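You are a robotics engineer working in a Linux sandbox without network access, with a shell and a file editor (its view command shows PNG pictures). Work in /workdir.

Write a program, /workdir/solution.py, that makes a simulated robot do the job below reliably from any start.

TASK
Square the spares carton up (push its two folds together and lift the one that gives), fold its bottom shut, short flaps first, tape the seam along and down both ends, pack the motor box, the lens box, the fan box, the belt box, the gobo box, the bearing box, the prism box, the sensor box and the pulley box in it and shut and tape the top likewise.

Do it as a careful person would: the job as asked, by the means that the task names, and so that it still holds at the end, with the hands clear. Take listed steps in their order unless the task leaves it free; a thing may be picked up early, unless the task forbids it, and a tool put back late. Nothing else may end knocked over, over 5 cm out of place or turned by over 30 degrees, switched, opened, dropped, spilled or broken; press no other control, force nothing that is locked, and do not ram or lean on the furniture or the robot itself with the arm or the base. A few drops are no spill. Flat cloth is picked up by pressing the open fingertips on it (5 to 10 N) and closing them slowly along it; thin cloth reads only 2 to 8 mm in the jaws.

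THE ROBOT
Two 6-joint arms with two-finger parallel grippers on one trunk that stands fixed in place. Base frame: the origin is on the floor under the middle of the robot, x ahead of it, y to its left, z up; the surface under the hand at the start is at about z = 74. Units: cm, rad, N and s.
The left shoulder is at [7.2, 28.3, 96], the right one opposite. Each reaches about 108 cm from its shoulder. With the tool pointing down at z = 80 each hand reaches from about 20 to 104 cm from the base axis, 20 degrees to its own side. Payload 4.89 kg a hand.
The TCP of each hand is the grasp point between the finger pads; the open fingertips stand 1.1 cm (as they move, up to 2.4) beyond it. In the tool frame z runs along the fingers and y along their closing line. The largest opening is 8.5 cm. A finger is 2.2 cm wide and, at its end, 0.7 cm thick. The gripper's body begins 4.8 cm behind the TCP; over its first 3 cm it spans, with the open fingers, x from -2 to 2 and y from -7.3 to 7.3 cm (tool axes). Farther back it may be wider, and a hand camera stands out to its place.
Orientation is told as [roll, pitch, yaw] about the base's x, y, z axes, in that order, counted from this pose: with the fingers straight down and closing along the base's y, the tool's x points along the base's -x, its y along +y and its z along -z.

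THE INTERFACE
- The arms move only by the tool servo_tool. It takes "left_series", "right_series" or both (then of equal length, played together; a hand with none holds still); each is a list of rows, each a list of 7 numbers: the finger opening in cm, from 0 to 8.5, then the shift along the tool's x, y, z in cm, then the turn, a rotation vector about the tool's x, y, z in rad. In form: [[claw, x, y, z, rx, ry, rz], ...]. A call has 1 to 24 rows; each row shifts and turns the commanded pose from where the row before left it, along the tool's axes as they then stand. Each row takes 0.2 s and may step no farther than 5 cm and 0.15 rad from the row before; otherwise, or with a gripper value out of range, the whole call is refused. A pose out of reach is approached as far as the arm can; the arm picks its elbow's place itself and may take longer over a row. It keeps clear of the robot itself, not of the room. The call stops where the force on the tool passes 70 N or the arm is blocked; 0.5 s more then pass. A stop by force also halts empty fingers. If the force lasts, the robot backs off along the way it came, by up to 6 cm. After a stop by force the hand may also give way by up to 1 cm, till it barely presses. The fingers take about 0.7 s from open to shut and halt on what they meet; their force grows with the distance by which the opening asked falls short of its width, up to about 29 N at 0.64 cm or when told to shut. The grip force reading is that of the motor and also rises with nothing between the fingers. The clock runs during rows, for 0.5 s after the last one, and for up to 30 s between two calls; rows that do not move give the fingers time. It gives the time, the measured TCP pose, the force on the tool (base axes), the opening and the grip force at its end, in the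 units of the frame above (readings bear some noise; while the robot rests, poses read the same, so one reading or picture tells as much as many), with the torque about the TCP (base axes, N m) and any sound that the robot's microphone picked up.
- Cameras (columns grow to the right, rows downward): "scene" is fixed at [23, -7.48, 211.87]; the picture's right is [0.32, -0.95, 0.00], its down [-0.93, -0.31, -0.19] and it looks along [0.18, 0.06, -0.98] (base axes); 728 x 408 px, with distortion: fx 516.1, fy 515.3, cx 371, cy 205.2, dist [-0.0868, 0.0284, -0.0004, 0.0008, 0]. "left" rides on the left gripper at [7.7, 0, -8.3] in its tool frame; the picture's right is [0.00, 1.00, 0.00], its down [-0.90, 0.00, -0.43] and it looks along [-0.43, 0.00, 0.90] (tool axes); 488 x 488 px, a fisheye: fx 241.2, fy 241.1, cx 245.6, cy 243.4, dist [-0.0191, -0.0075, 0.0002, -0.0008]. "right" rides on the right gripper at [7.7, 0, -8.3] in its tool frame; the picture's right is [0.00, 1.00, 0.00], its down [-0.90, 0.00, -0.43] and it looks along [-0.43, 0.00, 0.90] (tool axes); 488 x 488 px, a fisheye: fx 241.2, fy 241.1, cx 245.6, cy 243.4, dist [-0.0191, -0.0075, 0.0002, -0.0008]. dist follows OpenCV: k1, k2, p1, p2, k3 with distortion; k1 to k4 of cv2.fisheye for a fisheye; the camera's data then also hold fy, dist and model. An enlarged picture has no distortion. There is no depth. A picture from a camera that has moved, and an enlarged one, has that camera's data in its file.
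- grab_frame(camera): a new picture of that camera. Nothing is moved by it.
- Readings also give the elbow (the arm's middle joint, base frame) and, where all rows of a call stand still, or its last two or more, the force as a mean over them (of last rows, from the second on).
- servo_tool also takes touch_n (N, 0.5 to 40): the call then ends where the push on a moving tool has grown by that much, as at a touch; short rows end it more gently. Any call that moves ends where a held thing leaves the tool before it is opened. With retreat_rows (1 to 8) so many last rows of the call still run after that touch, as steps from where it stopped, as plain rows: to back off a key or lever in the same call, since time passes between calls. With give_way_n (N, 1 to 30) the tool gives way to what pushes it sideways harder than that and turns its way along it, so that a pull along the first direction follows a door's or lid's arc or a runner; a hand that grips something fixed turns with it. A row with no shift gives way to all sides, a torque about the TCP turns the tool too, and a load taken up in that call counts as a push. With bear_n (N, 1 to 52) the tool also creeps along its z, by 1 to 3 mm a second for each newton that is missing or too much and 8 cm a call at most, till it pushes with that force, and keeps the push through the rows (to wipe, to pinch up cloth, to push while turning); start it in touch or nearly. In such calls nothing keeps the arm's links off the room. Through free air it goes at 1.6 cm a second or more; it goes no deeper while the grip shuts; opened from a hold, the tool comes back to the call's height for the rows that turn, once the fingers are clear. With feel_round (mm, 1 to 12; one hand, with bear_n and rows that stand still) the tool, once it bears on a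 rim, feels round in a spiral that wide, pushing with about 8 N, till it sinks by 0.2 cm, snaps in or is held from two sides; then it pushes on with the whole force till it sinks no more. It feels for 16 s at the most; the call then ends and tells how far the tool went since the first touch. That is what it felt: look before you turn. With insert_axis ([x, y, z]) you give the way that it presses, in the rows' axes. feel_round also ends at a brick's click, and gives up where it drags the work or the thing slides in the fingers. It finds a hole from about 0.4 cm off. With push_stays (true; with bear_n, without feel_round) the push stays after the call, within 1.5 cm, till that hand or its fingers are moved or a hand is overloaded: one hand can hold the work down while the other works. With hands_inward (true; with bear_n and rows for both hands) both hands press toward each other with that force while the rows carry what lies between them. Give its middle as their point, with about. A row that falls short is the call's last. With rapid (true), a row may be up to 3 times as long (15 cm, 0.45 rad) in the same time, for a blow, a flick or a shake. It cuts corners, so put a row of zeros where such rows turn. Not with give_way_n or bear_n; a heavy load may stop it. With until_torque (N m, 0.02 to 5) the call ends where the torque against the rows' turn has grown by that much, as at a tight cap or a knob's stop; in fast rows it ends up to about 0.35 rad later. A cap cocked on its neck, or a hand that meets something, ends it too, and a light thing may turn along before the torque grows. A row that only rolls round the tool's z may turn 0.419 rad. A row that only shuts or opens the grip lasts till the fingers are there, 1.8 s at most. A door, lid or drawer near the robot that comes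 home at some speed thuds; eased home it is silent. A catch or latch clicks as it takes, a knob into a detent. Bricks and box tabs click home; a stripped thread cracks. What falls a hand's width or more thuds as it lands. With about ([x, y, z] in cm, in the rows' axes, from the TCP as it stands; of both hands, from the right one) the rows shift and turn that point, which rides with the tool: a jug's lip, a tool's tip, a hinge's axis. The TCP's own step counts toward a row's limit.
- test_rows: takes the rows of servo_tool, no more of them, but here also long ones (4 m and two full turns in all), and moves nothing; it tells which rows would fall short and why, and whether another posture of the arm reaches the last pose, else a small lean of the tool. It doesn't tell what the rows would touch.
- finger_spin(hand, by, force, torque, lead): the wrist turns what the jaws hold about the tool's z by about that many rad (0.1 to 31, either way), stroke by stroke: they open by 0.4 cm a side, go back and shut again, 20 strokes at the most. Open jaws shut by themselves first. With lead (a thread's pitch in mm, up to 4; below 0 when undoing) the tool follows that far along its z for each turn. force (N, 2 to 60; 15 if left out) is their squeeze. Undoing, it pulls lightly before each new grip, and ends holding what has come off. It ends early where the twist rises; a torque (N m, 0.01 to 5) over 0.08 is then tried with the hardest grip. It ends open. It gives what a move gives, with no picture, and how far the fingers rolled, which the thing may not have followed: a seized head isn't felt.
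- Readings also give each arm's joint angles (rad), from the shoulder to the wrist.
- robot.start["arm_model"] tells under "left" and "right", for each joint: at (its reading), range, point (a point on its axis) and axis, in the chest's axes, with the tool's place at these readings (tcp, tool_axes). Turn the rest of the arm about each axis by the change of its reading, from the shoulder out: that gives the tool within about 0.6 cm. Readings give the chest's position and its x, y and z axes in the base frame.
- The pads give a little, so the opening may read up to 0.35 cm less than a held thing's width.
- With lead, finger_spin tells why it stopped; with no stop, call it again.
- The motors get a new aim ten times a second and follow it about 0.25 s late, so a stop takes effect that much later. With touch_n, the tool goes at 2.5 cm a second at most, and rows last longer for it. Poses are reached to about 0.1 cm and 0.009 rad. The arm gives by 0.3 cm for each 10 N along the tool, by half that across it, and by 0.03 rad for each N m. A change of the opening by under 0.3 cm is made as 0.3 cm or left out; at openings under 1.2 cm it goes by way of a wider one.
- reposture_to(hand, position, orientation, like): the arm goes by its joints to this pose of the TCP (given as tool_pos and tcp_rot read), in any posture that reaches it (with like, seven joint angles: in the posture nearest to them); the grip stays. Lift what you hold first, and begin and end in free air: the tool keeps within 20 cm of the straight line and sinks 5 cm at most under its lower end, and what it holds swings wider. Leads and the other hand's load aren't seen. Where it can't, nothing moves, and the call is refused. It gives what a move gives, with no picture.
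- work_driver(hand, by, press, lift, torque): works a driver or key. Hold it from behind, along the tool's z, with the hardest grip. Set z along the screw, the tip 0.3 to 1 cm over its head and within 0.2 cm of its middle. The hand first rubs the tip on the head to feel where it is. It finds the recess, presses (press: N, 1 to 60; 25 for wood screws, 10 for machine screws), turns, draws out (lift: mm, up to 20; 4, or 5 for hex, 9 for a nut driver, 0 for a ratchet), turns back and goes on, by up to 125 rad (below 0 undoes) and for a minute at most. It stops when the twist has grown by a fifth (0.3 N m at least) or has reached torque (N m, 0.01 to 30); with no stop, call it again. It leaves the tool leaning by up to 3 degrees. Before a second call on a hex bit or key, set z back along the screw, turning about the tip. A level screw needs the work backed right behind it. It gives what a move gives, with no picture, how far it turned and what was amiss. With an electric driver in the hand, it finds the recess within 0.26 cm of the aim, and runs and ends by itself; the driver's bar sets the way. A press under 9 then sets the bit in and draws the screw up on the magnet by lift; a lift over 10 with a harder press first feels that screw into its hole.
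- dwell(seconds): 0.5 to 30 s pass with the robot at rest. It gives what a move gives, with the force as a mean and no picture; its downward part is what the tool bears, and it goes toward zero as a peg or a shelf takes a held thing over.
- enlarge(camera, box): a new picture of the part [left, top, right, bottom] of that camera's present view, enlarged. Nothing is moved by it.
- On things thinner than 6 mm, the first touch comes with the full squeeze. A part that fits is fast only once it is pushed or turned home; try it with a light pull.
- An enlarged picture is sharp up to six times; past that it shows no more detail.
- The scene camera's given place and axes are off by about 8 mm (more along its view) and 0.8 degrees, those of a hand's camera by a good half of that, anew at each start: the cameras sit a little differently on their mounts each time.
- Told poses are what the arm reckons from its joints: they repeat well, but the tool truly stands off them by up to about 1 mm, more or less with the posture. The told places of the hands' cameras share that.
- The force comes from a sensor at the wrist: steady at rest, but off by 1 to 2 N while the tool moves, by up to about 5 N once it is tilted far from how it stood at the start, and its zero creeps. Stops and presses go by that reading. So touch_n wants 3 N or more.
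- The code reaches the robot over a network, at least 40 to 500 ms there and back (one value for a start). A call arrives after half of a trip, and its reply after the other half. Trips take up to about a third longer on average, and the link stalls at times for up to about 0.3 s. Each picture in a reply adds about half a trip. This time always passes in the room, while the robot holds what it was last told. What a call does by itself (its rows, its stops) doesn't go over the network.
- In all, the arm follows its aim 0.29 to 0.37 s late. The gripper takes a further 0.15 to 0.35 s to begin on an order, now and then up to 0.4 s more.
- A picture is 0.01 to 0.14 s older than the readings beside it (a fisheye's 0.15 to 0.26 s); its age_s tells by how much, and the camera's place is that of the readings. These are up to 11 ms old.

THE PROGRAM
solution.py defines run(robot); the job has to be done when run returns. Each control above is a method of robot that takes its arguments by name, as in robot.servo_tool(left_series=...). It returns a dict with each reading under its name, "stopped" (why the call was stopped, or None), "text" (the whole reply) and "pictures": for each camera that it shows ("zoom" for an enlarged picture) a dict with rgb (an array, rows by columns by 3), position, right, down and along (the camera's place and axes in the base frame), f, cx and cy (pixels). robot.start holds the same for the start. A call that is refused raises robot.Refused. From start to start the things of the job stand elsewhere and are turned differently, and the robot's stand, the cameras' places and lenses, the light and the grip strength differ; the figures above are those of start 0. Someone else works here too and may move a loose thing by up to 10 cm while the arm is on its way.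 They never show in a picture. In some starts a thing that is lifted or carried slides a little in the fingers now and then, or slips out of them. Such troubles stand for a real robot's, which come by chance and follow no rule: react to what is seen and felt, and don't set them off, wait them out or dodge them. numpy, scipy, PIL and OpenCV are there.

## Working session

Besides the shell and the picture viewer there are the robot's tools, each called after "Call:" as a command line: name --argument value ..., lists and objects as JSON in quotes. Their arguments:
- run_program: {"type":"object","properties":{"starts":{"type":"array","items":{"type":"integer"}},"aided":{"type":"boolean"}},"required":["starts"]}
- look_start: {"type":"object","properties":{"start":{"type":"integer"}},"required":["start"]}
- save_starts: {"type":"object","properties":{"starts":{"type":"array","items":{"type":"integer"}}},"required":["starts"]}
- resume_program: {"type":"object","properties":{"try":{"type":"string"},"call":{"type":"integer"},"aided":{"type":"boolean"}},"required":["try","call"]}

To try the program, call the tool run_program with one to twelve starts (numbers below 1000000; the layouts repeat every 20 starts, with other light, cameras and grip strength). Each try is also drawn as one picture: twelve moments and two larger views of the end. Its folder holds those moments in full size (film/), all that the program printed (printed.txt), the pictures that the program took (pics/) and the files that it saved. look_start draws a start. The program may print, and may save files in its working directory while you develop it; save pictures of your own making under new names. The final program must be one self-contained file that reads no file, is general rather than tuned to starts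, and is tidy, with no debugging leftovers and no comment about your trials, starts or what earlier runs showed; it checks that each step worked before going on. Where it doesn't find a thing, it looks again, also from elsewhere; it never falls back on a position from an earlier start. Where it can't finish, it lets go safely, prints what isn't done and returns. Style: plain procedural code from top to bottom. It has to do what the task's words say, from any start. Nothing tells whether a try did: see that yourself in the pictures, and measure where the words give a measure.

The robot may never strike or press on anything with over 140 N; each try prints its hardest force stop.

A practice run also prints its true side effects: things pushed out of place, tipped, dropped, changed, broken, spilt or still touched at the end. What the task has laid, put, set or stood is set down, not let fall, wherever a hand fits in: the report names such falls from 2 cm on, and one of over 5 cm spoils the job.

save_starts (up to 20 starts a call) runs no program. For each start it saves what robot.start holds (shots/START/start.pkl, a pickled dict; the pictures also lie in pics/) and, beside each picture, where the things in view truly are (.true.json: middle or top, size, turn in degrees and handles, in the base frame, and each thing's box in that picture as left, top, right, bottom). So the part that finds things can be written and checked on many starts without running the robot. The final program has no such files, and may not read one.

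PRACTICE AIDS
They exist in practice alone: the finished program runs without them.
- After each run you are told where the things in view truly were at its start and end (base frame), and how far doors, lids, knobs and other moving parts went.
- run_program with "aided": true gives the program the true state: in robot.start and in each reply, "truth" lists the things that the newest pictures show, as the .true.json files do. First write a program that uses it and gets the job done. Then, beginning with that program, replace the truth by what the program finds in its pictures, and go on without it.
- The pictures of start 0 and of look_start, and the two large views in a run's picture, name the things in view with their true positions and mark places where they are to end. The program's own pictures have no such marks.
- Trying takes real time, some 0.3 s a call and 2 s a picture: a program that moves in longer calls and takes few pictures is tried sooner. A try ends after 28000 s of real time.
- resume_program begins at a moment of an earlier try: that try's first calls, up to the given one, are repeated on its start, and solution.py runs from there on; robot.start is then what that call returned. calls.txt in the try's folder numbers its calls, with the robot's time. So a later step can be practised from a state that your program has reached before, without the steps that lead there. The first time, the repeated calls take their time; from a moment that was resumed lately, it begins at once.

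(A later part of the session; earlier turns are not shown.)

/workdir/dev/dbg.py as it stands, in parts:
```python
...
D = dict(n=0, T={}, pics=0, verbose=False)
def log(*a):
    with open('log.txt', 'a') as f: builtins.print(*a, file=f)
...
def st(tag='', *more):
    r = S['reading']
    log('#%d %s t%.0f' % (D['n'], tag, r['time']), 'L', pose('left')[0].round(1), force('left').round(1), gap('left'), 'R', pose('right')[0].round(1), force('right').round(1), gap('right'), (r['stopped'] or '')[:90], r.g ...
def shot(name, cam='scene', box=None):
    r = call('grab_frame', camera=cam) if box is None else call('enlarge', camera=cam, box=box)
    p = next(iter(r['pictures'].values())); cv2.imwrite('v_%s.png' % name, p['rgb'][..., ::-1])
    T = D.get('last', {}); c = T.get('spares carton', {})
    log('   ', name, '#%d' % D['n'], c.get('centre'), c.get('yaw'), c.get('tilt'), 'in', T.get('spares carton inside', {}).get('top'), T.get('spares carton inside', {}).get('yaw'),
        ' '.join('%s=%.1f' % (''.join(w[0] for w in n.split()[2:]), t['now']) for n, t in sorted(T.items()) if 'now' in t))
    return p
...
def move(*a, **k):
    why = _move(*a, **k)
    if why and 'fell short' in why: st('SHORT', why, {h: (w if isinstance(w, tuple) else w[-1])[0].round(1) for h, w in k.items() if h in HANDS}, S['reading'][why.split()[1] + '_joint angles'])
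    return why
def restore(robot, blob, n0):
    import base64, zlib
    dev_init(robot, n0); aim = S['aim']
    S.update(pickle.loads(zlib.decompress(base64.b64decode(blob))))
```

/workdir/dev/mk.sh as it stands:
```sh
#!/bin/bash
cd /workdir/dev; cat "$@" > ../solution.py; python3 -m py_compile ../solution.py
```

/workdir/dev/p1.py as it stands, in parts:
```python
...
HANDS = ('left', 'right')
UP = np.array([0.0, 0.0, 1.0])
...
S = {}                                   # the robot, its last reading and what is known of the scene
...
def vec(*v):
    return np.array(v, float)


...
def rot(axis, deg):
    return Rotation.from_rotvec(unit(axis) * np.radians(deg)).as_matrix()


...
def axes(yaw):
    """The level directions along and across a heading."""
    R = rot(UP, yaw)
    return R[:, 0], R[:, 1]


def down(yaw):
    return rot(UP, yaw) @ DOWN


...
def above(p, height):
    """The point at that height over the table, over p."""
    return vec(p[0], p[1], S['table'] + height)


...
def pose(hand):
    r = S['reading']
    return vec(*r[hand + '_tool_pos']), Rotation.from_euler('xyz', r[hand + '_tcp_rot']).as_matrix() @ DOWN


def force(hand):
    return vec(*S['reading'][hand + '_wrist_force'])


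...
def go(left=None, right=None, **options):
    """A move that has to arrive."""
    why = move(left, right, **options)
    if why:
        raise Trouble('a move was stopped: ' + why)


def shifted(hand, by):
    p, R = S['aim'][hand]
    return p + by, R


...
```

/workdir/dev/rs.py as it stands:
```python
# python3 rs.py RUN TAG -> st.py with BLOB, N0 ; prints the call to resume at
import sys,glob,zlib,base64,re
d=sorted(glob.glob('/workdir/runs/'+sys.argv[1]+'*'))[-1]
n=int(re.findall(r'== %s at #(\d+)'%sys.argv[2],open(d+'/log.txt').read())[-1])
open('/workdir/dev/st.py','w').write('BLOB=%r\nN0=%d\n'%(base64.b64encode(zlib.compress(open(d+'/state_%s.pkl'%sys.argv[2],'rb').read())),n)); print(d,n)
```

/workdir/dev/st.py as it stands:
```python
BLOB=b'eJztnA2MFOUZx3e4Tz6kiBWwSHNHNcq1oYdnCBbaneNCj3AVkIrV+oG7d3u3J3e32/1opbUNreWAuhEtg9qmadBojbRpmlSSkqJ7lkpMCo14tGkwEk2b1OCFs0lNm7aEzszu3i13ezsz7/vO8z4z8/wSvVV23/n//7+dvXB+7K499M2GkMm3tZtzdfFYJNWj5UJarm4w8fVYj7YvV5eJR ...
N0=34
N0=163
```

```bash
cd /workdir/runs; for r in 008 009 010 011; do echo "== $r"; ls ${r}_*/ | head -0; cat ${r}_*/log.txt ${r}_*/printed.txt 2>/dev/null | grep -v "^      |" | cut -c1-190 | head -34; done; cat ../dev/e2.py | head -40
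```

```text
== 008
over #1 L [46.  3. 78.] [0.8 0.3 0.3] R [ 46.  -37.5  78. ] [ 0.3 -0.1 -0.2]  
tl #2 L [46.   3.1 76.4] [ 0.1 -0.1  2. ] R [ 46.  -37.5  78. ] [-0.2  0.  -0.1] stopped in row 5 (left hand): the force on the tool changed  
tr #4 L [46.   3.1 76.5] [0.  0.8 0.3] R [ 46.  -37.5  76.4] [0.4 0.1 0.9] stopped in row 6 (right hand): the force on the tool changed 
push #6 L [46.   3.3 76.5] [0.2 1.  0.4] R [ 46.  -35.9  76.5] [ 0.2 -1.  -0.2] stopped in row 12 (right hand): the force on the tool change 
   b #7 [46.0, -8.8, 74.2] -90.0 0 in [41.8, -8.8, 81.9] bw=178 lbf=0 ltf=0 lw=2
push #8 L [46.   3.4 76.5] [0.3 3.7 0.4] R [ 46.  -35.8  76.5] [ 0.7 -4.5  0.1]  
arc5 #9 L [46.   3.4 76.5] [0.1 5.2 0.9] R [ 46.1 -36.   77.6] [ 0.8 -4.6 -1.1]  
   c5 #10 [46.0, -8.6, 74.6] -90.0 2 in [41.8, -8.4, 82.2] bw=178 lbf=0 ltf=0 lw=2
arc10 #11 L [46.   3.5 76.5] [0.2 6.8 0.9] R [ 46.  -36.2  78.7] [ 0.  -6.  -1.1]  
   c10 #12 [46.0, -8.6, 75.0] -90.0 4 in [41.8, -8.0, 82.6] bw=178 lbf=0 ltf=0 lw=2
arc15 #13 L [46.   3.3 76.5] [0.1 1.9 0.3] R [ 46.  -35.9  79.6] [-0.1 -0.8 -1.8]  
   c15 #14 [46.0, -8.8, 75.6] -90.0 7 in [41.8, -7.8, 83.2] bw=178 lbf=0 ltf=0 lw=2
arc20 #15 L [46.   3.3 76.5] [-0.1  1.4  0.3] R [ 45.9 -35.6  80.6] [-0.1 -0.2 -2. ]  
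   c20 #16 [46.0, -8.7, 76.0] -90.0 10 in [41.8, -7.4, 83.6] bw=178 lbf=0 ltf=0 lw=2
arc35 #17 L [46.   3.3 76.5] [0.2 1.2 0.2] R [ 46.  -33.8  82.3] [ 0.  -1.2 -1.6]  
   c35 #18 [46.0, -8.6, 76.9] -90.0 14 in [41.8, -6.6, 84.3] bbf=0 bw=178 lbf=0 ltf=0 lw=2
arc50 #19 L [46.   3.8 76.5] [ 0.  18.   1.7] R [ 46.2 -32.   85.1] [ -0.2 -24.6   7.1]  
   c50 #20 [46.1, -7.7, 77.8] -90.0 20 in [41.8, -5.2, 85.1] bbf=0 bw=178 lbf=0 ltf=0 lw=2
arc65 #21 L [46.   4.6 76.5] [0.7 2.5 0.6] R [ 46.4 -30.1  87.7] [ 0.3 -3.5 -0.5] stopped in row 8 (right hand): the force on the tool passed  ['stops so far: 1, the hardest at 73 N']
   c65 #22 [46.1, -6.6, 78.6] -89.0 24 in [41.9, -3.6, 85.6] bbf=0 bw=178 lbf=0 ltf=0 lw=2
arc80 #23 L [45.9  5.7 76.5] [0.3 0.1 0.2] R [ 46.5 -28.1  88.7] [-0.1 -1.1 -2. ] stopped in row 10 (right hand): the force on the tool passed ['stops so far: 2, the hardest at 76 N']
   c80 #24 [46.1, -6.9, 78.0] -90.0 20 in [41.9, -4.2, 85.2] bw=160 lbf=0 lw=20 rbf=-0 rtf=-0
arc90 #25 L [46.   5.8 76.5] [-0.1  0.1  0. ] R [ 46.  -21.6  87.4] [ 0.  -0.8 -1.1]  ['stops so far: 2, the hardest at 76 N']
   c90 #26 [46.0, -5.3, 79.1] -90.0 27 in [41.8, -1.8, 86.0] bw=160 ltf=0 lw=20 rbf=-0 rtf=-0
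   d #28 [46.0, -5.8, 77.9] -90.0 20 in [41.8, -3.2, 85.1] bw=160 ltf=0 lw=20 rbf=-0 rtf=-0
== 009
over #1 L [46.   3.  76.5] [0.3 0.2 0.3] R [ 45.9 -37.5  76.6] [0.  0.  0.2]  
push #2 L [46.   3.4 76.4] [0.3 1.5 1.1] R [ 46.  -35.8  76.6] [ 0.3 -1.4 -0.2] stopped in row 12 (right hand): the force on the tool change 
   b #3 [46.0, -8.7, 74.2] -90.0 0 in [41.8, -8.7, 81.9] bw=178.0 lbf=0.0 ltf=0.0 lw=2.0
push #4 L [46.   3.4 76.4] [-0.4  3.9  1.2] R [ 46.  -35.8  76.6] [-0.8 -6.6  1.3]  
push #5 L [46.   3.5 76.4] [-0.3  8.1  1.3] R [ 46.  -35.6  76.6] [ 0.3 -9.  -0.3]  
   c01 #6 [46.0, -8.5, 74.2] -90.0 0 in [41.8, -8.5, 81.9] bw=178.0 lbf=0.0 ltf=0.0 lw=2.0
push #7 L [46.   3.6 76.4] [-0.4 11.1  1.9] R [ 46.  -35.5  76.6] [  0.4 -12.8   0.1]  
push #8 L [46.   3.7 76.4] [-0.1 14.6  2.2] R [ 46.1 -35.3  76.7] [ -0.2 -16.9  -0.1]  
   c03 #9 [46.0, -8.3, 74.2] -90.0 0 in [41.8, -8.3, 81.9] bw=178.0 lbf=0.0 ltf=0.0 lw=2.0
push #10 L [46.   3.8 76.5] [ 0.3 18.4  3.2] R [ 46.1 -35.2  76.6] [  1.4 -21.9   1.1]  
push #11 L [46.   4.  76.5] [ 0.6 22.9  3.4] R [ 46.1 -35.1  76.6] [  0.7 -27.    1.1]  
   c05 #12 [46.0, -8.0, 74.2] -90.0 0 in [41.8, -8.1, 81.9] bw=178.0 lbf=0.0 ltf=0.0 lw=2.0
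push #13 L [46.   4.1 76.5] [-0.2 26.6  3.7] R [ 46.  -35.   76.7] [  0.2 -30.4   0.5]  
push #14 L [46.   4.2 76.5] [ 0.2 30.   4.1] R [ 46.1 -34.9  76.6] [  0.2 -35.3   0.6]  
   c07 #15 [46.0, -7.8, 74.2] -90.0 0 in [41.8, -7.8, 81.9] bw=178.0 lbf=0.0 ltf=0.0 lw=2.0
push #16 L [46.   4.3 76.5] [ 0.1 33.7  4.9] R [ 46.1 -34.7  76.6] [ -0.3 -39.2   0.9]  
push #17 L [46.   4.4 76.4] [-0.2 37.1  5.8] R [ 46.1 -34.6  76.7] [  0.5 -44.    0.8]  
   c09 #18 [46.0, -7.5, 74.2] -90.0 0 in [41.8, -7.6, 81.9] bw=178.0 lbf=0.0 ltf=0.0 lw=2.0
push #19 L [46.   4.5 76.4] [-0.1 37.7  5.8] R [ 46.  -34.5  77.2] [  0.8 -43.8   1.3]  
push #20 L [46.   4.5 76.4] [ 0.  37.9  5.2] R [ 46.1 -34.5  77.8] [  0.4 -44.3   2.4]  
   c11 #21 [46.0, -7.5, 74.2] -90.0 0 in [41.8, -7.5, 81.9] bw=173.8 lbf=0.0 ltf=0.0 lw=6.2
push #22 L [46.   4.5 76.4] [-0.1 38.1  6.1] R [ 46.  -34.4  78.2] [  1.2 -42.7   3.3]  
push #23 L [46.   4.5 76.4] [ 0.3 38.4  5.9] R [ 46.1 -34.3  78.8] [  0.5 -40.4   4.3]  
   c13 #24 [46.0, -7.5, 74.2] -90.0 0 in [41.8, -7.6, 81.9] bw=169.7 lbf=0.0 ltf=0.0 lw=10.3
push #25 L [46.   4.5 76.4] [-0.1 38.5  6.4] R [ 46.1 -34.2  79.3] [ -0.5 -40.2   4.9]  
push #26 L [46.   4.5 76.4] [ 0.2 38.4  5.6] R [ 46.1 -34.1  79.9] [ -0.2 -38.3   6.3]  
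   c15 #27 [46.0, -7.6, 74.2] -90.0 0 in [41.8, -7.6, 81.9] bw=165.4 lbf=0.0 ltf=0.0 lw=14.6
push #28 L [46.   4.5 76.4] [ 0.3 38.6  5.7] R [ 46.1 -34.1  80. ] [ -3.1 -45.1   7.4]  
push #29 L [46.   4.5 76.4] [-0.1 39.   5.8] R [ 46.1 -34.   80.5] [  0.  -42.9   9.1]  
   c17 #30 [46.0, -7.6, 74.2] -90.0 0 in [41.8, -7.6, 81.9] bw=163.1 lbf=0.0 ltf=0.0 lw=16.9
push #31 L [46.   4.5 76.5] [ 0.3 38.8  5.8] R [ 46.1 -33.8  81. ] [ -0.3 -39.9   9.4]  
push #32 L [46.   4.5 76.5] [ 0.4 39.2  5.7] R [ 46.1 -33.8  81.1] [ -0.9 -43.9  11.4]  
   c19 #33 [46.0, -7.6, 74.2] -90.0 0 in [41.8, -7.6, 81.9] bw=160.6 lbf=0.0 ltf=0.0 lw=19.4
push #34 L [46.   4.5 76.5] [ 0.7 39.   5.3] R [ 46.1 -33.6  81.6] [ -0.6 -42.2  12.3]  
== 010
over #1 L [46.   3.1 76.5] [0.4 0.4 0.2] R [ 46.  -37.5  76.6] [-0.2  0.2  0.4]  
push #2 L [46.   3.3 76.5] [-0.2  1.   0.1] R [ 46.  -35.8  76.6] [ 0.4 -0.8  0. ] stopped in row 12 (right hand): the force on the tool change 
push #3 L [46.   3.8 76.4] [ 0.2 17.   0.8] R [ 46.1 -35.3  76.6] [  0.1 -19.9   1.7]  
push #4 L [46.   4.4 76.5] [-0.2 35.7  4.3] R [ 46.1 -34.6  76.7] [  0.7 -40.2   0.7]  
push #5 L [46.   4.5 76.5] [-0.6 39.5  4.9] R [ 46.1 -34.5  76.7] [  0.1 -44.5   0.5]  
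overlap 2.9323529411764753 -11.5
arc5 #6 L [46.   4.5 76.5] [-0.3 39.9  5. ] R [ 46.1 -34.5  77.4] [  0.8 -43.9   1.4]  
arc10 #7 L [46.   4.5 76.4] [-0.4 40.7  5. ] R [ 46.1 -34.3  78.8] [  0.5 -43.7   4.7]  
   c10 #8 [46.1, -7.5, 74.2] -90.0 0 in [41.9, -7.5, 81.8] bw=169.8 lbf=0.0 ltf=0.0 lw=10.2
arc15 #9 L [46.   4.4 76.5] [ 0.7 32.   3.9] R [ 46.  -34.3  80.1] [  0.7 -26.1   3.5]  
arc20 #10 L [46.   4.  76.4] [ 0.3 20.6  1.8] R [ 46.1 -34.3  81.2] [  0.6 -16.3   2.7]  
arc30 #11 L [46.   3.8 76.4] [ 0.3 13.5  0.5] R [ 46.  -33.6  83.6] [  0.4 -10.1   2.4]  
   c30 #12 [46.0, -8.3, 74.2] -90.0 0 in [41.8, -8.3, 81.8] bw=150.3 fbf=0.0 lbf=0.0 ltf=0.0 lw=29.7
arc40 #13 L [46.   3.7 76.4] [0.2 5.9 0.2] R [ 46.  -32.5  85.6] [ 0.7 -4.2  0.4]  
arc50 #14 L [45.9  4.  76.6] [0.5 3.2 0.1] R [ 46.  -31.1  87. ] [ 0.2 -3.6  0.1]  
arc60 #15 L [46.   4.3 76.7] [-0.1  3.  -0.5] R [ 46.  -29.4  88. ] [ 0.1 -2.8  0.1]  
   c60 #16 [46.0, -8.4, 76.4] -90.0 8 in [41.8, -7.4, 84.1] lbf=0.0 ltf=0.0 lw=44.2 rbf=-0.0 rtf=-0.0
arc70 #17 L [46.   4.7 76.8] [0.4 3.7 0.1] R [ 46.  -27.4  88.5] [ 0.3 -2.7 -0.4]  
arc80 #18 L [46.   4.7 76.8] [0.7 1.6 0.5] R [ 46.  -24.8  88.8] [-0.2 -1.2 -1. ]  
   c80 #19 [46.0, -7.9, 78.9] -90.0 19 in [41.8, -5.4, 86.2] bw=140.9 lbf=0.0 lw=39.1 rbf=-0.0 rtf=-0.0
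arc90 #20 L [46.   4.7 76.7] [ 0.6  3.5 -0.4] R [ 46.  -22.4  88.8] [-0.1 -2.9  0.1]  
   c90 #21 [46.0, -7.6, 79.7] -90.0 24 in [41.8, -4.4, 86.7] bw=143.1 lbf=0.0 lw=36.9 rbf=-0.0 rtf=-0.0
   free #23 [46.0, -8.0, 78.5] -90.0 23 in [41.8, -5.0, 85.5] bw=147.8 lbf=0.0 lw=32.2 rbf=-0.0 rtf=-0.0
clamp #27 L [45.6  5.9 88.6] [-0.6  2.   4.2] R [ 45.6 -24.1  90.6] [ 0.4 -1.8 -1.9]  
up #28 L [45.6  5.9 92.9] [-0.2  1.5  3.3] R [ 45.5 -24.1  94.9] [ 0.1 -1.5 -2.1]  
   up #29 [45.6, -6.7, 80.1] -92.0 33 in [41.5, -2.4, 86.6] btf=0.0 bw=150.9 rbf=-0.0 rtf=-0.0 rw=29.1
turn #30 L [45.8  5.9 93.1] [0.3 1.8 2.6] R [ 45.8 -24.1  95.1] [-0.3 -0.4 -2.1]  
turn #31 L [46.2  5.9 93.1] [1.6 1.9 2.8] R [ 46.2 -24.1  95.1] [-0.6 -0.6 -1.4]  
turn #32 L [46.5  5.8 92.9] [1.8 3.7 2.5] R [ 46.5 -24.1  94.9] [-1.1 -0.2 -2.1]  
   turned #33 [46.5, -6.3, 80.1] -86.0 33 in [42.1, -2.5, 86.6] bbf=0.0 bw=151.0 rbf=-0.0 rtf=-0.0 rw=29.0
down #35 L [46.5  6.  88.8] [2.5 3.4 2.7] R [ 46.5 -24.1  90.8] [-0.3 -0.5 -0.8]  
   stood #37 [45.9, -6.7, 78.7] -90.0 25 in [41.7, -3.5, 85.7] bw=151.0 lw=29.0 rbf=-0.0 rtf=-0.0 rw=29.0
== 011
over #1 L [46.   3.  76.5] [0.3 0.3 0.4] R [ 46.  -37.5  76.6] [-0.1  0.2  0.1]  
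push #2 L [46.   3.3 76.5] [0.  0.9 0.3] R [ 46.  -35.9  76.6] [ 0.4 -0.4 -0.1] stopped in row 11 (right hand): the force on the tool change 
push #3 L [46.   3.8 76.4] [ 0.5 17.7  0.7] R [ 46.1 -35.3  76.6] [ -0.4 -20.7   1.7]  
push #4 L [46.   4.3 76.4] [-0.4 35.5  4.7] R [ 46.1 -34.7  76.6] [  0.8 -41.4   0.9]  
push #5 L [46.   4.4 76.4] [-0.5 38.7  5.1] R [ 46.1 -34.6  76.6] [  0.9 -44.6   0.9]  
overlap 2.85176470588236 -11.5
arc5 #6 L [46.   4.4 76.4] [ 0.  37.8  4.7] R [ 46.1 -34.5  77.3] [  0.9 -43.6   1.2]  
arc10 #7 L [46.   4.5 76.4] [ 0.5 38.   4.6] R [ 46.  -34.4  78.6] [  0.3 -43.1   4.2]  
arc15 #8 L [46.   4.4 76.4] [ 0.4 34.2  4.2] R [ 46.1 -34.3  79.8] [  0.2 -27.8   3.4]  
arc20 #9 L [46.   4.1 76.4] [ 0.1 25.4  2.4] R [ 46.  -34.4  80.9] [  0.5 -19.7   3.3]  
arc30 #10 L [46.   4.  76.4] [ 0.5 19.1  2. ] R [ 46.  -33.5  83.2] [ -0.1 -14.2   3.8]  
arc40 #11 L [46.   3.9 76.4] [ 1.  15.   1.3] R [ 46.1 -32.3  85.2] [ -0.7 -10.6   5. ]  
   c40 #12 [46.0, -8.3, 74.2] -90.0 0 in [41.8, -8.3, 81.9] bw=143.1 lbf=0.0 ltf=0.0 lw=36.9 rbf=-0.0
arc50 #13 L [46.   4.1 76.5] [-0.3 11.8  0.1] R [ 46.  -30.5  87.2] [  0.  -10.1   6.5]  
arc60 #14 L [45.9  4.1 76.6] [ 1.1  6.  -0.3] R [ 46.  -28.2  88.4] [ 0.6 -4.9  3. ]  
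   c60 #15 [46.0, -8.5, 74.4] -90.0 1 in [41.7, -8.7, 82.1] bw=119.3 lbf=0.0 ltf=0.0 lw=60.7 rbf=-0.0
arc70 #16 L [45.9  4.2 76.7] [ 0.1  2.5 -0.5] R [ 46.  -25.8  89.4] [ 0.5 -3.1  1.1]  
arc80 #17 L [46.   4.5 76.7] [ 1.1  2.6 -0.4] R [ 46.  -23.3  90.1] [ 0.4 -2.7  0.7]  
   c80 #18 [46.0, -8.5, 74.7] -90.0 2 in [41.8, -8.9, 82.3] bw=97.6 lbf=0.0 ltf=0.0 lw=82.4 rtf=-0.0
arc90 #19 L [46.   4.6 76.7] [0.6 2.1 1. ] R [ 46.  -20.8  90.4] [ 0.  -2.9  1.1]  
   c90 #20 [46.0, -8.5, 74.8] -90.0 3 in [41.8, -8.9, 82.4] bw=87.6 lbf=0.0 ltf=0.0 lw=92.4 rtf=-0.0
back85 #21 L [46.   4.6 76.7] [0.2 1.9 0.8] R [ 46.  -22.1  90.3] [ 0.3 -1.2  0.4]  
   b85 #22 [46.0, -8.5, 74.7] -90.0 2 in [41.8, -8.9, 82.4] bw=92.8 lbf=0.0 ltf=0.0 lw=87.2 rtf=-0.0
back80 #23 L [46.   4.4 76.7] [0.4 2.2 0. ] R [ 46.  -23.4  90.1] [ 0.8 -1.4  0.4]  
   b80 #24 [46.0, -8.6, 74.6] -90.0 2 in [41.8, -8.8, 82.3] bw=97.9 lbf=0.0 ltf=0.0 lw=82.1 rtf=-0.0
back70 #25 L [46.   4.1 76.7] [1.9 2.1 1.6] R [ 46.  -25.8  89.5] [ 0.2 -0.5  0.5]  
   b70 #26 [46.0, -8.8, 74.2] -90.0 0 in [41.8, -8.8, 81.8] bw=108.8 lbf=0.0 ltf=0.0 lw=71.2 rbf=-0.0
back60 #27 L [46.   3.9 76.6] [0.3 0.6 0.2] R [ 46.  -28.1  88.4] [ 0.6 -0.7  0.2]  
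   b60 #28 [46.0, -8.8, 74.2] -90.0 0 in [41.8, -8.8, 81.8] bw=118.3 lbf=0.0 ltf=0.0 lw=61.7 rbf=-0.0
arc70 #29 L [46.   4.1 76.6] [0.3 2.3 0.5] R [ 45.9 -25.8  89.4] [ 0.8 -2.3  0.8]  
arc80 #30 L [46.   4.4 76.7] [0.6 1.2 1.5] R [ 46.  -23.4  90.1] [ 0.5 -1.9  0.7]  
arc90 #31 L [46.   4.7 76.7] [0.9 1.2 1.7] R [ 46.  -20.8  90.4] [ 0.3 -2.7  1.3]  
arc100 #32 L [46.   4.9 76.6] [0.9 2.8 2.2] R [ 46.  -18.   90.3] [ 0.6 -2.8  0.6]  
arc110 #33 L [45.9  5.  76.5] [0.6 3.2 2.8] R [ 46.  -15.4  89.7] [ 0.3 -2.3  0.8]  
def run(robot):
    init(robot)
    ro=take_gun()
    move(left=look(A(40,-2,96),A(46,-32,76),up=(0,0,-1))); st('look','left')
    move(right=[gunpose(ro+A(0,0,6),60),gunpose(A(55,-32,80),60)],step=2,turn=0.08); st('over','right')
    zoom('left','a',A(55,-32,80),110); gun_fix()
    for k,ang in enumerate([60,30,90]):
        move(right=gunpose(A(55,-32,77.5),ang),step=2,turn=0.08); st('over','right'); gun_true()
        move(right=gunpose(A(55,-32,74),ang),step=0.3,touch_n=4); st('touch','right')
        p,R=S['cmd']['right']
        move(right=(p+A(0,0,-0.5),R)); st('press','right'); gun_true()
        robot.dwell(seconds=1); S['n']+=1
        for i in range(4):
            p,R=S['cmd']['right']
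            move(right=(p+A(-3,0,0),R),step=0.5); st('pull','right')
        zoom('left','g%d'%k,A(49,-32,77),80); gun_true()
        move(right=(S['cmd']['right'][0]+A(0,0,2),R),step=0.5); st('up','right')
        zoom('left','h%d'%k,A(49,-32,77),80)
```

```bash
cd /workdir/dev; python3 rs.py 044 room; cat > t3.py <<'E'
def trial(tag,F,ltilt,lz,rtilt,rz,lifts=(0.6,1.2,2.2),step=0.3):
    c=D['T']['spares carton']; yaw=c['yaw']; along,across=axes(yaw)
    origin=above(c['centre'],0)-along*11
    def L(s,z):
        R=rot(across,-ltilt); return origin+along*s+UP*z+R@(2.4*UP-1.1*along),R@down(yaw),0
    st_=rot(across,rtilt)@down(yaw+90)
    def Rr(s,z): return origin+along*s+UP*z+st_@vec(0,4.25,-1.1),st_,8.5
    go(left=L(-0.6,3),right=Rr(37.8,3)); move(left=L(-0.6,lz),right=Rr(37.8,rz),step=0.6)
    move(right=Rr(36.0,rz),step=0.3)
    for _ in range(6):
        missing=F-force('right')@along
        if missing>3: move(right=shifted('right',-along*min(1.2,missing/17)),step=0.4)
    log('--',tag,F,ltilt,lz,rtilt,rz); st('pushed'); p,R=S['aim']['right']
    for z in lifts:
        move(right=(p+UP*z,R),step=step); st('lift'); shot('x')
    move(right=(p,R),step=0.6); move(right=(p+along*4,R),step=0.6); move(left=shifted('left',UP*3),right=shifted('right',UP*3)); shot('x')
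def run(robot):
    restore(robot,BLOB,N0); S['aim']={h:pose(h) for h in HANDS}; shot('x')
    trial('base',45,0,0.15,10,0.3)
    trial('rz',45,0,0.15,10,0.8)
    trial('rvert',45,0,0.15,0,0.15)
    trial('ltilt',45,6,0.35,10,0.3)
    trial('lin',45,-6,0.15,10,0.3)
    trial('rin',45,0,0.15,-8,0.2)
    trial('56',56,0,0.15,10,0.3)
E
./mk.sh p1.py p2.py p3.py dbg.py st.py t3.py
```

```text
/workdir/runs/044_start1 175
```

Call:
resume_program --try "044_start1" --call 175 --aided true

```text
start 1: the program ran to its end; ended at 434 s after 111 calls; force stops 0; side effects: none; picture: runs/045_start1/film.png
truly, at the start (base frame, cm): spares carton middle [33.5, -19.1, 74.2], turned -72.0 degrees; motor box middle [63.7, 5.4, 75.8], turned 55.0 degrees; spares carton inside top [29.5, -20.4, 81.8], turned -72.0 degrees; lens box middle [42.8, 3.0, 75.6], turned -18.0 degrees; fan box middle [60.6, 13.6, 75.2], turned 136.0 degrees; belt box middle [36.9, 10.7, 75.1], turned 36.0 degrees; gobo box middle [57.6, -7.7, 75.0], turned -5.0 degrees; bearing box middle [49.2, 9.8, 75.4], turned -174.0 degrees; prism box middle [49.7, 19.6, 75.5], turned 31.0 degrees; sensor box middle [52.4, -19.4, 75.0], turned 177.0 degrees; pulley box middle [47.1, -4.0, 75.3], turned -54.0 degrees; spares carton back top flap middle [46.4, -30.7, 75.1], turned to 0.0 degrees (shut 90.0, open 0.0); spares carton back wall middle [38.2, -33.4, 75.1], turned to 178.0 degrees (shut 90.0, open 0.0); spares carton back bottom flap middle [30.0, -36.1, 75.1], turned to 0.0 degrees (shut 90.0, open 0.0); red tape gun middle [44.4, -62.5, 76.9], turned -15.0 degrees; spares carton front top flap middle [41.7, -16.4, 74.2], turned to 0.0 degrees (shut 90.0, open 0.0)
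truly, at the end (base frame, cm): spares carton middle [48.4, -3.5, 74.2], turned -82.0 degrees; motor box middle [57.2, 22.9, 75.8], turned 34.0 degrees; spares carton inside top [44.3, -4.1, 81.8], turned -82.0 degrees; lens box middle [47.0, 27.7, 75.6], turned -55.0 degrees; fan box middle [60.6, 14.7, 75.2], turned 125.0 degrees; belt box middle [37.0, 14.7, 75.1], turned 35.0 degrees; gobo box middle [66.0, 25.1, 75.0], turned 35.0 degrees; bearing box middle [41.4, 22.4, 75.4], turned -145.0 degrees; prism box middle [49.7, 19.6, 75.5], turned 31.0 degrees; sensor box middle [34.9, 27.3, 75.0], turned -145.0 degrees; pulley box middle [68.7, 17.6, 75.3], turned -55.0 degrees; spares carton back wall middle [50.5, -18.4, 75.1], turned to 178.0 degrees (shut 90.0, open 0.0); spares carton left wall middle [47.9, 0.0, 74.8], turned to 2.0 degrees (shut 90.0, open 0.0); spares carton back top flap middle [59.1, -17.2, 75.1], turned to 0.0 degrees (shut 90.0, open 0.0); spares carton back bottom flap middle [42.0, -19.6, 75.1], turned to 0.0 degrees (shut 90.0, open 0.0); spares carton left top flap middle [56.1, 1.1, 74.8], turned to 0.0 degrees (shut 90.0, open 0.0)
truly, parts that move: spares carton back top flap turns from 90 (shut) to 0 (open) degrees: 0 at the start, 0 to 0 on the way, 0 at the end; spares carton back wall turns from 90 (shut) to 0 (open) degrees: 178 at the start, 167.5 to 178 on the way, 178 at the end; spares carton back bottom flap turns from 90 (shut) to 0 (open) degrees: 0 at the start, 0 to 0 on the way, 0 at the end; spares carton front top flap turns from 90 (shut) to 0 (open) degrees: 0 at the start, 0 to 0 on the way, 0 at the end; spares carton left wall turns from 90 (shut) to 0 (open) degrees: 2 at the start, 2 to 12.5 on the way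, 2 at the end; spares carton left top flap turns from 90 (shut) to 0 (open) degrees: 0 at the start, 0 to 0 on the way, 0 at the end; spares carton left bottom flap turns from 90 (shut) to 0 (open) degrees: 0 at the start, 0 to 0 on the way, 0 at the end; spares carton right bottom flap turns from 90 (shut) to 0 (open) degrees: -0 at the start, -0 to 0.1 on the way, 0.1 at the end
```

```bash
cd /workdir/runs/045_start1; cut -c1-160 log.txt | sed 's/ in \[[^]]*\] [-0-9.]*//; s/[a-z][bt]f=[-0-9.]* *//g'
```

```text
    x #176 [48.9, -7.1, 74.2] -82.0 0 bw=178.0 lw=2.0
-- base 45 0 0.15 10 0.3
#181 pushed t310 L [47.   6.5 76.6] [-5.6 38.9  7.1] 0.0 R [ 51.9 -26.8  76.2] [  6.7 -44.1   0.8] 8.57  
#182 lift t312 L [47.   6.6 76.6] [-5.9 40.1  7.3] 0.0 R [ 51.8 -26.8  76.8] [  6.1 -41.5   0.9] 8.57  
    x #183 [48.6, -5.3, 74.4] -82.0 1 bw=178.0 lw=2.0
#184 lift t313 L [47.   6.6 76.6] [-6.1 40.7  6.9] 0.0 R [ 51.8 -26.8  77.5] [  5.9 -41.3   0.7] 8.57  
    x #185 [48.6, -5.3, 74.6] -82.0 2 bw=178.0 lw=2.0
#186 lift t315 L [47.   6.6 76.6] [-5.5 40.8  6.9] 0.0 R [ 51.8 -26.7  78.5] [  4.8 -37.6   2.7] 8.57  
    x #187 [48.6, -5.2, 74.9] -82.0 4 bw=178.0 lw=2.0
    x #191 [48.7, -6.6, 74.2] -82.0 0 bw=178.0 lw=2.0
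-- rz 45 0 0.15 10 0.8
#196 pushed t328 L [46.8  7.  76.6] [-5.6 36.6  6.3] 0.0 R [ 51.7 -26.4  76.9] [  6.7 -43.4   2.6] 8.57  
#197 lift t329 L [46.8  7.  76.6] [-6.  37.   6.2] 0.0 R [ 51.6 -26.4  77.5] [  7.4 -40.8   2.4] 8.57  
    x #198 [48.6, -4.8, 74.2] -82.0 0 bw=174.1 lw=5.9
#199 lift t331 L [46.8  7.  76.6] [-5.7 37.2  6.3] 0.0 R [ 51.6 -26.2  78.2] [  5.1 -37.7   3.5] 8.57  
    x #200 [48.6, -4.8, 74.2] -82.0 0 bw=171.7 lw=8.4 
#201 lift t332 L [46.8  7.  76.6] [-5.7 37.9  6.4] 0.0 R [ 51.6 -26.1  79.1] [  5.8 -33.    4.5] 8.57  
    x #202 [48.6, -4.8, 74.2] -82.0 0 bw=167.9 lw=12.1 
    x #206 [48.7, -6.1, 74.2] -82.0 0 bw=178.0 lw=2.0
-- rvert 45 0 0.15 0 0.15
#211 pushed t346 L [46.8  7.4 76.4] [-5.1 34.9  2. ] 0.0 R [ 51.7 -25.9  75.7] [  3.8 -44.8  10.7] 8.6  
#212 lift t347 L [46.8  7.5 76.4] [-5.2 37.7  2. ] 0.0 R [ 51.6 -25.8  76. ] [  5.2 -39.8   2.2] 8.6  
    x #213 [48.6, -4.3, 74.6] -82.0 1 bw=178.0 lw=2.0
#214 lift t348 L [46.8  7.5 76.4] [-5.5 37.8  2.1] 0.0 R [ 51.6 -25.7  76.7] [  5.  -39.    2.3] 8.67  
    x #215 [48.6, -4.3, 74.8] -82.0 0 bw=178.0 lw=2.0
#216 lift t350 L [46.8  7.5 76.4] [-5.4 37.7  1.9] 0.0 R [ 51.6 -25.7  77.7] [  5.2 -35.    1.6] 8.64  
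    x #217 [48.6, -4.3, 75.1] -82.0 2 bw=178.0 lw=2.0
#219 servo t354 L [46.9  6.4 76.5] [-0.1  0.1  0. ] 0.0 R [ 51.9 -27.7  75.9] [ 0.1 -0.6  2.4] 8.53 stopped in row 7 (right hand): the held thing left the tool;
    x #221 [48.7, -5.6, 74.2] -82.0 0 bw=178.0 lw=2.0
-- ltilt 45 6 0.35 10 0.3
#226 pushed t363 L [46.8  8.4 76.6] [-5.6 38.5  6.2] 0.0 R [ 51.6 -25.2  76.2] [  6.2 -44.2   1.4] 8.57  
#227 lift t364 L [46.8  8.4 76.6] [-5.6 39.1  6.6] 0.0 R [ 51.5 -25.2  76.9] [  6.  -41.    1.7] 8.57  
    x #228 [48.5, -3.6, 74.2] -82.0 0 bw=174.7 lw=5.3
#229 lift t366 L [46.8  8.4 76.6] [-5.6 39.2  6. ] 0.0 R [ 51.5 -25.1  77.5] [  4.5 -40.6   3.4] 8.57  
    x #230 [48.5, -3.6, 74.2] -82.0 0 bw=172.3 lw=7.7 
#231 lift t368 L [46.8  8.4 76.6] [-5.5 39.2  6.1] 0.0 R [ 51.5 -25.   78.6] [  3.8 -34.4   5.2] 8.57  
    x #232 [48.5, -3.7, 74.2] -82.0 0 bw=168.1 lw=11.9 
    x #236 [48.7, -5.0, 74.2] -82.0 0 bw=178.0 lw=2.0
-- lin 45 -6 0.15 10 0.3
#241 pushed t381 L [46.8  8.4 76.6] [-5.7 38.8  7.9] 0.0 R [ 51.6 -24.7  76.4] [  6.4 -44.8   1. ] 8.57  
#242 lift t382 L [46.8  8.5 76.6] [-5.9 40.1  7.9] 0.0 R [ 51.5 -24.7  77. ] [  7.3 -41.    2.4] 8.57  
    x #243 [48.4, -3.2, 74.2] -82.0 0 bw=174.7 lw=5.3
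#244 lift t384 L [46.8  8.5 76.6] [-6.  40.3  8.1] 0.0 R [ 51.6 -24.6  77.6] [  3.8 -39.7   3.7] 8.57  
    x #245 [48.4, -3.2, 74.2] -82.0 0 bw=172.3 lw=7.7 
#246 lift t386 L [46.8  8.5 76.6] [-5.9 40.4  8. ] 0.0 R [ 51.5 -24.4  78.7] [  4.5 -33.3   4.7] 8.57  
    x #247 [48.4, -3.2, 74.2] -82.0 0 bw=168.0 lw=12.0 
    x #251 [48.6, -4.5, 74.2] -82.0 0 bw=178.0 lw=2.0
-- rin 45 0 0.15 -8 0.2
#260 pushed t405 L [46.8  8.1 76.5] [ 0.  -0.1  0.1] 0.0 R [ 50.8 -18.1  75.7] [  2.1 -17.3  26.1] 8.23  
#261 lift t406 L [46.8  8.1 76.5] [-0.2  0.2 -0.1] 0.0 R [ 50.6 -17.8  75.8] [ 2.7 -6.1 11.4] 8.3  
    x #262 [48.6, -3.9, 74.5] -82.0 2 bw=178.0 lw=2.0
#263 lift t408 L [46.8  8.1 76.5] [0.  0.2 0. ] 0.0 R [ 50.5 -17.8  76.2] [ 0.7 -3.4  6.5] 8.43  
    x #264 [48.6, -3.9, 74.2] -82.0 0 bw=178.0 lw=2.0
#265 lift t410 L [46.8  8.1 76.5] [-0.4  0.1  0.1] 0.0 R [ 50.4 -17.7  77. ] [-0.3 -1.   1. ] 8.53  
    x #266 [48.6, -3.9, 74.2] -82.0 0 bw=178.0 lw=2.0
    x #270 [48.6, -4.1, 74.2] -82.0 0 bw=178.0 lw=2.0
-- 56 56 0 0.15 10 0.3
#276 pushed t424 L [46.6  9.8 76.5] [-6.7 47.   7.6] 0.0 R [ 51.5 -23.5  76.5] [  7.1 -54.2   2. ] 8.57  
#277 lift t426 L [46.6  9.9 76.5] [-6.2 47.5  6.8] 0.0 R [ 51.5 -23.4  77.2] [  7.2 -51.2   4.9] 8.57  
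    x #278 [48.2, -2.0, 74.2] -82.0 0 bw=174.0 lw=6.0
#279 lift t427 L [46.6  9.9 76.5] [-6.5 47.7  7.6] 0.0 R [ 51.4 -23.4  77.8] [  6.9 -49.9   6. ] 8.57  
    x #280 [48.2, -2.0, 74.2] -82.0 0 bw=171.3 lw=8.7 
#281 lift t429 L [46.6  9.9 76.5] [-6.5 48.4  7.6] 0.0 R [ 51.4 -23.2  78.8] [  5.2 -43.3   7.2] 8.57  
    x #282 [48.2, -2.0, 74.2] -82.0 0 bw=167.5 lw=12.5 
    x #286 [48.4, -3.5, 74.2] -82.0 0 bw=178.0 lw=2.0
```

```bash
cd /workdir/dev; python3 - <<'E'
s=open('t3.py').read()
s=s[:s.index("    trial('base'")]
s=s.replace("lifts=(0.6,1.2,2.2)","lifts=(2.2,)").replace("log('--',tag,F,ltilt,lz,rtilt,rz); st('pushed');","log('--',tag,F,ltilt,lz,rtilt,rz);").replace("go(left=L(-0.6,3),right=Rr(37.8,3)); move(left=L(-0.6,lz)","go(left=L(-0.3,3),right=Rr(37.8,3)); move(left=L(-0.3,lz)").replace("Rr(36.0,rz)","Rr(36.4,rz)")
s+='''    for F in (22,33):
        trial('',F,8,0.35,10,0.8)
        trial('',F,8,0.15,10,0.6)
        trial('',F,0,0.15,10,0.8)
        trial('',F,-6,0.15,10,0.8)
        trial('',F,8,0.35,10,0.3)
        trial('',F,8,0.55,10,1.0)
'''
open('t3.py','w').write(s)
E
./mk.sh p1.py p2.py p3.py dbg.py st.py t3.py
```

```text
(no output)
```

Call:
resume_program --try "044_start1" --call 175 --aided true

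```text
start 1: the program ran to its end; ended at 476 s after 129 calls; force stops 0; side effects: none; picture: runs/046_start1/film.png
truly, at the start (base frame, cm): spares carton middle [33.5, -19.1, 74.2], turned -72.0 degrees; motor box middle [63.7, 5.4, 75.8], turned 55.0 degrees; spares carton inside top [29.5, -20.4, 81.8], turned -72.0 degrees; lens box middle [42.8, 3.0, 75.6], turned -18.0 degrees; fan box middle [60.6, 13.6, 75.2], turned 136.0 degrees; belt box middle [36.9, 10.7, 75.1], turned 36.0 degrees; gobo box middle [57.6, -7.7, 75.0], turned -5.0 degrees; bearing box middle [49.2, 9.8, 75.4], turned -174.0 degrees; prism box middle [49.7, 19.6, 75.5], turned 31.0 degrees; sensor box middle [52.4, -19.4, 75.0], turned 177.0 degrees; pulley box middle [47.1, -4.0, 75.3], turned -54.0 degrees; spares carton back top flap middle [46.4, -30.7, 75.1], turned to 0.0 degrees (shut 90.0, open 0.0); spares carton back wall middle [38.2, -33.4, 75.1], turned to 178.0 degrees (shut 90.0, open 0.0); spares carton back bottom flap middle [30.0, -36.1, 75.1], turned to 0.0 degrees (shut 90.0, open 0.0); red tape gun middle [44.4, -62.5, 76.9], turned -15.0 degrees; spares carton front top flap middle [41.7, -16.4, 74.2], turned to 0.0 degrees (shut 90.0, open 0.0)
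truly, at the end (base frame, cm): spares carton middle [48.3, -4.7, 74.2], turned -82.0 degrees; motor box middle [57.2, 22.9, 75.8], turned 34.0 degrees; spares carton inside top [44.2, -5.3, 81.8], turned -82.0 degrees; lens box middle [47.0, 27.7, 75.6], turned -55.0 degrees; fan box middle [60.6, 14.7, 75.2], turned 125.0 degrees; belt box middle [37.0, 14.7, 75.1], turned 35.0 degrees; gobo box middle [66.0, 25.1, 75.0], turned 35.0 degrees; bearing box middle [41.4, 22.4, 75.4], turned -145.0 degrees; prism box middle [49.7, 19.6, 75.5], turned 31.0 degrees; sensor box middle [34.9, 27.3, 75.0], turned -145.0 degrees; pulley box middle [68.7, 17.6, 75.3], turned -55.0 degrees; spares carton back wall middle [50.4, -19.5, 75.1], turned to 178.0 degrees (shut 90.0, open 0.0); spares carton left wall middle [47.8, -1.2, 74.8], turned to 2.0 degrees (shut 90.0, open 0.0); spares carton back top flap middle [59.0, -18.3, 75.1], turned to 0.0 degrees (shut 90.0, open 0.0); spares carton back bottom flap middle [41.9, -20.7, 75.1], turned to 0.0 degrees (shut 90.0, open 0.0); spares carton left top flap middle [56.0, -0.1, 74.8], turned to 0.0 degrees (shut 90.0, open 0.0)
truly, parts that move: spares carton back top flap turns from 90 (shut) to 0 (open) degrees: 0 at the start, 0 to 0 on the way, 0 at the end; spares carton back wall turns from 90 (shut) to 0 (open) degrees: 178 at the start, 168.3 to 178 on the way, 178 at the end; spares carton back bottom flap turns from 90 (shut) to 0 (open) degrees: 0 at the start, 0 to 0 on the way, 0 at the end; spares carton front top flap turns from 90 (shut) to 0 (open) degrees: 0 at the start, 0 to 0 on the way, 0 at the end; spares carton left wall turns from 90 (shut) to 0 (open) degrees: 2 at the start, 2 to 11.8 on the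 way, 2 at the end; spares carton left bottom flap turns from 90 (shut) to 0 (open) degrees: 0 at the start, 0 to 0 on the way, 0 at the end; spares carton left top flap turns from 90 (shut) to 0 (open) degrees: 0 at the start, 0 to 0 on the way, 0 at the end; spares carton right bottom flap turns from 90 (shut) to 0 (open) degrees: -0 at the start, -0 to -0 on the way, -0 at the end
```

```bash
cd /workdir/runs/046_start1; cut -c1-160 log.txt | sed 's/ in \[[^]]*\] [-0-9.]*//; s/[a-z][bt]f=[-0-9.]* *//g' | grep -A2 -- "^--" | grep -v '^--$'
```

```text
--  22 8 0.35 10 0.8
#181 lift t311 L [47.   5.9 76.6] [-3.  16.6  1.6] 0.0 R [ 51.9 -27.7  78.8] [  2.5 -14.4   1.1] 8.57  
    x #182 [48.8, -6.3, 74.2] -82.0 0 bw=169.3 lw=10.7 
--  22 8 0.15 10 0.6
#191 lift t324 L [47.   6.2 76.5] [-3.  17.7  4.8] 0.0 R [ 51.8 -27.4  78.7] [  2.4 -14.7   1.5] 8.57  
    x #192 [48.7, -6.0, 74.2] -82.0 0 bw=168.9 lw=11.1 
--  22 0 0.15 10 0.8
#201 lift t338 L [47.   6.  76.6] [-3.1 17.3  2.8] 0.0 R [ 51.8 -27.2  78.8] [  1.9 -13.7   0.9] 8.57  
    x #202 [48.7, -5.9, 74.2] -82.0 0 bw=169.1 lw=10.9 
--  22 -6 0.15 10 0.8
#211 lift t351 L [46.9  6.  76.7] [-3.2 20.2  3.5] 0.0 R [ 51.7 -27.1  78.9] [  2.2 -16.    1.3] 8.57  
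    x #212 [48.6, -5.7, 74.2] -82.0 0 bw=168.9 lw=11.1 
--  22 8 0.35 10 0.3
#221 lift t365 L [46.9  6.7 76.6] [-3.1 18.1  3. ] 0.0 R [ 51.7 -27.   78.4] [  3.3 -17.2   0.1] 8.57  
    x #222 [48.6, -5.4, 74.8] -82.0 4 bw=177.9 lw=2.1
--  22 8 0.55 10 1.0
#231 lift t378 L [46.8  6.9 76.8] [-2.5 18.2  2.6] 0.0 R [ 51.6 -26.7  79.1] [  2.9 -16.9   1.4] 8.57  
    x #232 [48.6, -5.2, 74.8] -82.0 4 bw=177.9 lw=2.1
--  33 8 0.35 10 0.8
#242 lift t393 L [46.8  7.5 76.7] [-4.5 28.   4.5] 0.0 R [ 51.6 -26.   79. ] [  3.2 -23.9   3.4] 8.57  
    x #243 [48.5, -4.7, 74.2] -82.0 0 bw=168.4 lw=11.7 
--  33 8 0.15 10 0.6
#253 lift t407 L [46.7  7.8 76.5] [-3.8 28.2  5.2] 0.0 R [ 51.5 -25.7  78.9] [  4.  -23.7   3.9] 8.57  
    x #254 [48.4, -4.4, 74.2] -82.0 0 bw=168.3 lw=11.8 
--  33 0 0.15 10 0.8
#264 lift t422 L [46.7  7.6 76.7] [-3.7 29.4  4.5] 0.0 R [ 51.5 -25.6  79.1] [  4.4 -26.3   3.7] 8.57  
    x #265 [48.3, -4.3, 74.2] -82.0 0 bw=168.3 lw=11.7 
--  33 -6 0.15 10 0.8
#274 lift t436 L [46.6  7.5 76.8] [-4.  27.8  5.8] 0.0 R [ 51.4 -25.4  79. ] [  3.4 -22.4   2.9] 8.57  
    x #275 [48.2, -4.1, 74.2] -82.0 0 bw=168.7 lw=11.4 
--  33 8 0.35 10 0.3
#284 lift t449 L [46.5  8.3 76.7] [-4.  29.   3.1] 0.0 R [ 51.3 -25.2  78.6] [  4.6 -24.9   2.9] 8.57  
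    x #285 [48.2, -3.9, 74.2] -82.0 0 bw=168.4 lw=11.6 
--  33 8 0.55 10 1.0
#299 lift t471 L [46.6  7.5 76.9] [0.1 0.  0.9] 0.0 R [ 50.3 -18.3  79.2] [0.6 0.5 0. ] 8.53  
    x #300 [48.3, -4.7, 74.2] -82.0 0 bw=178.0 lw=2.0
```

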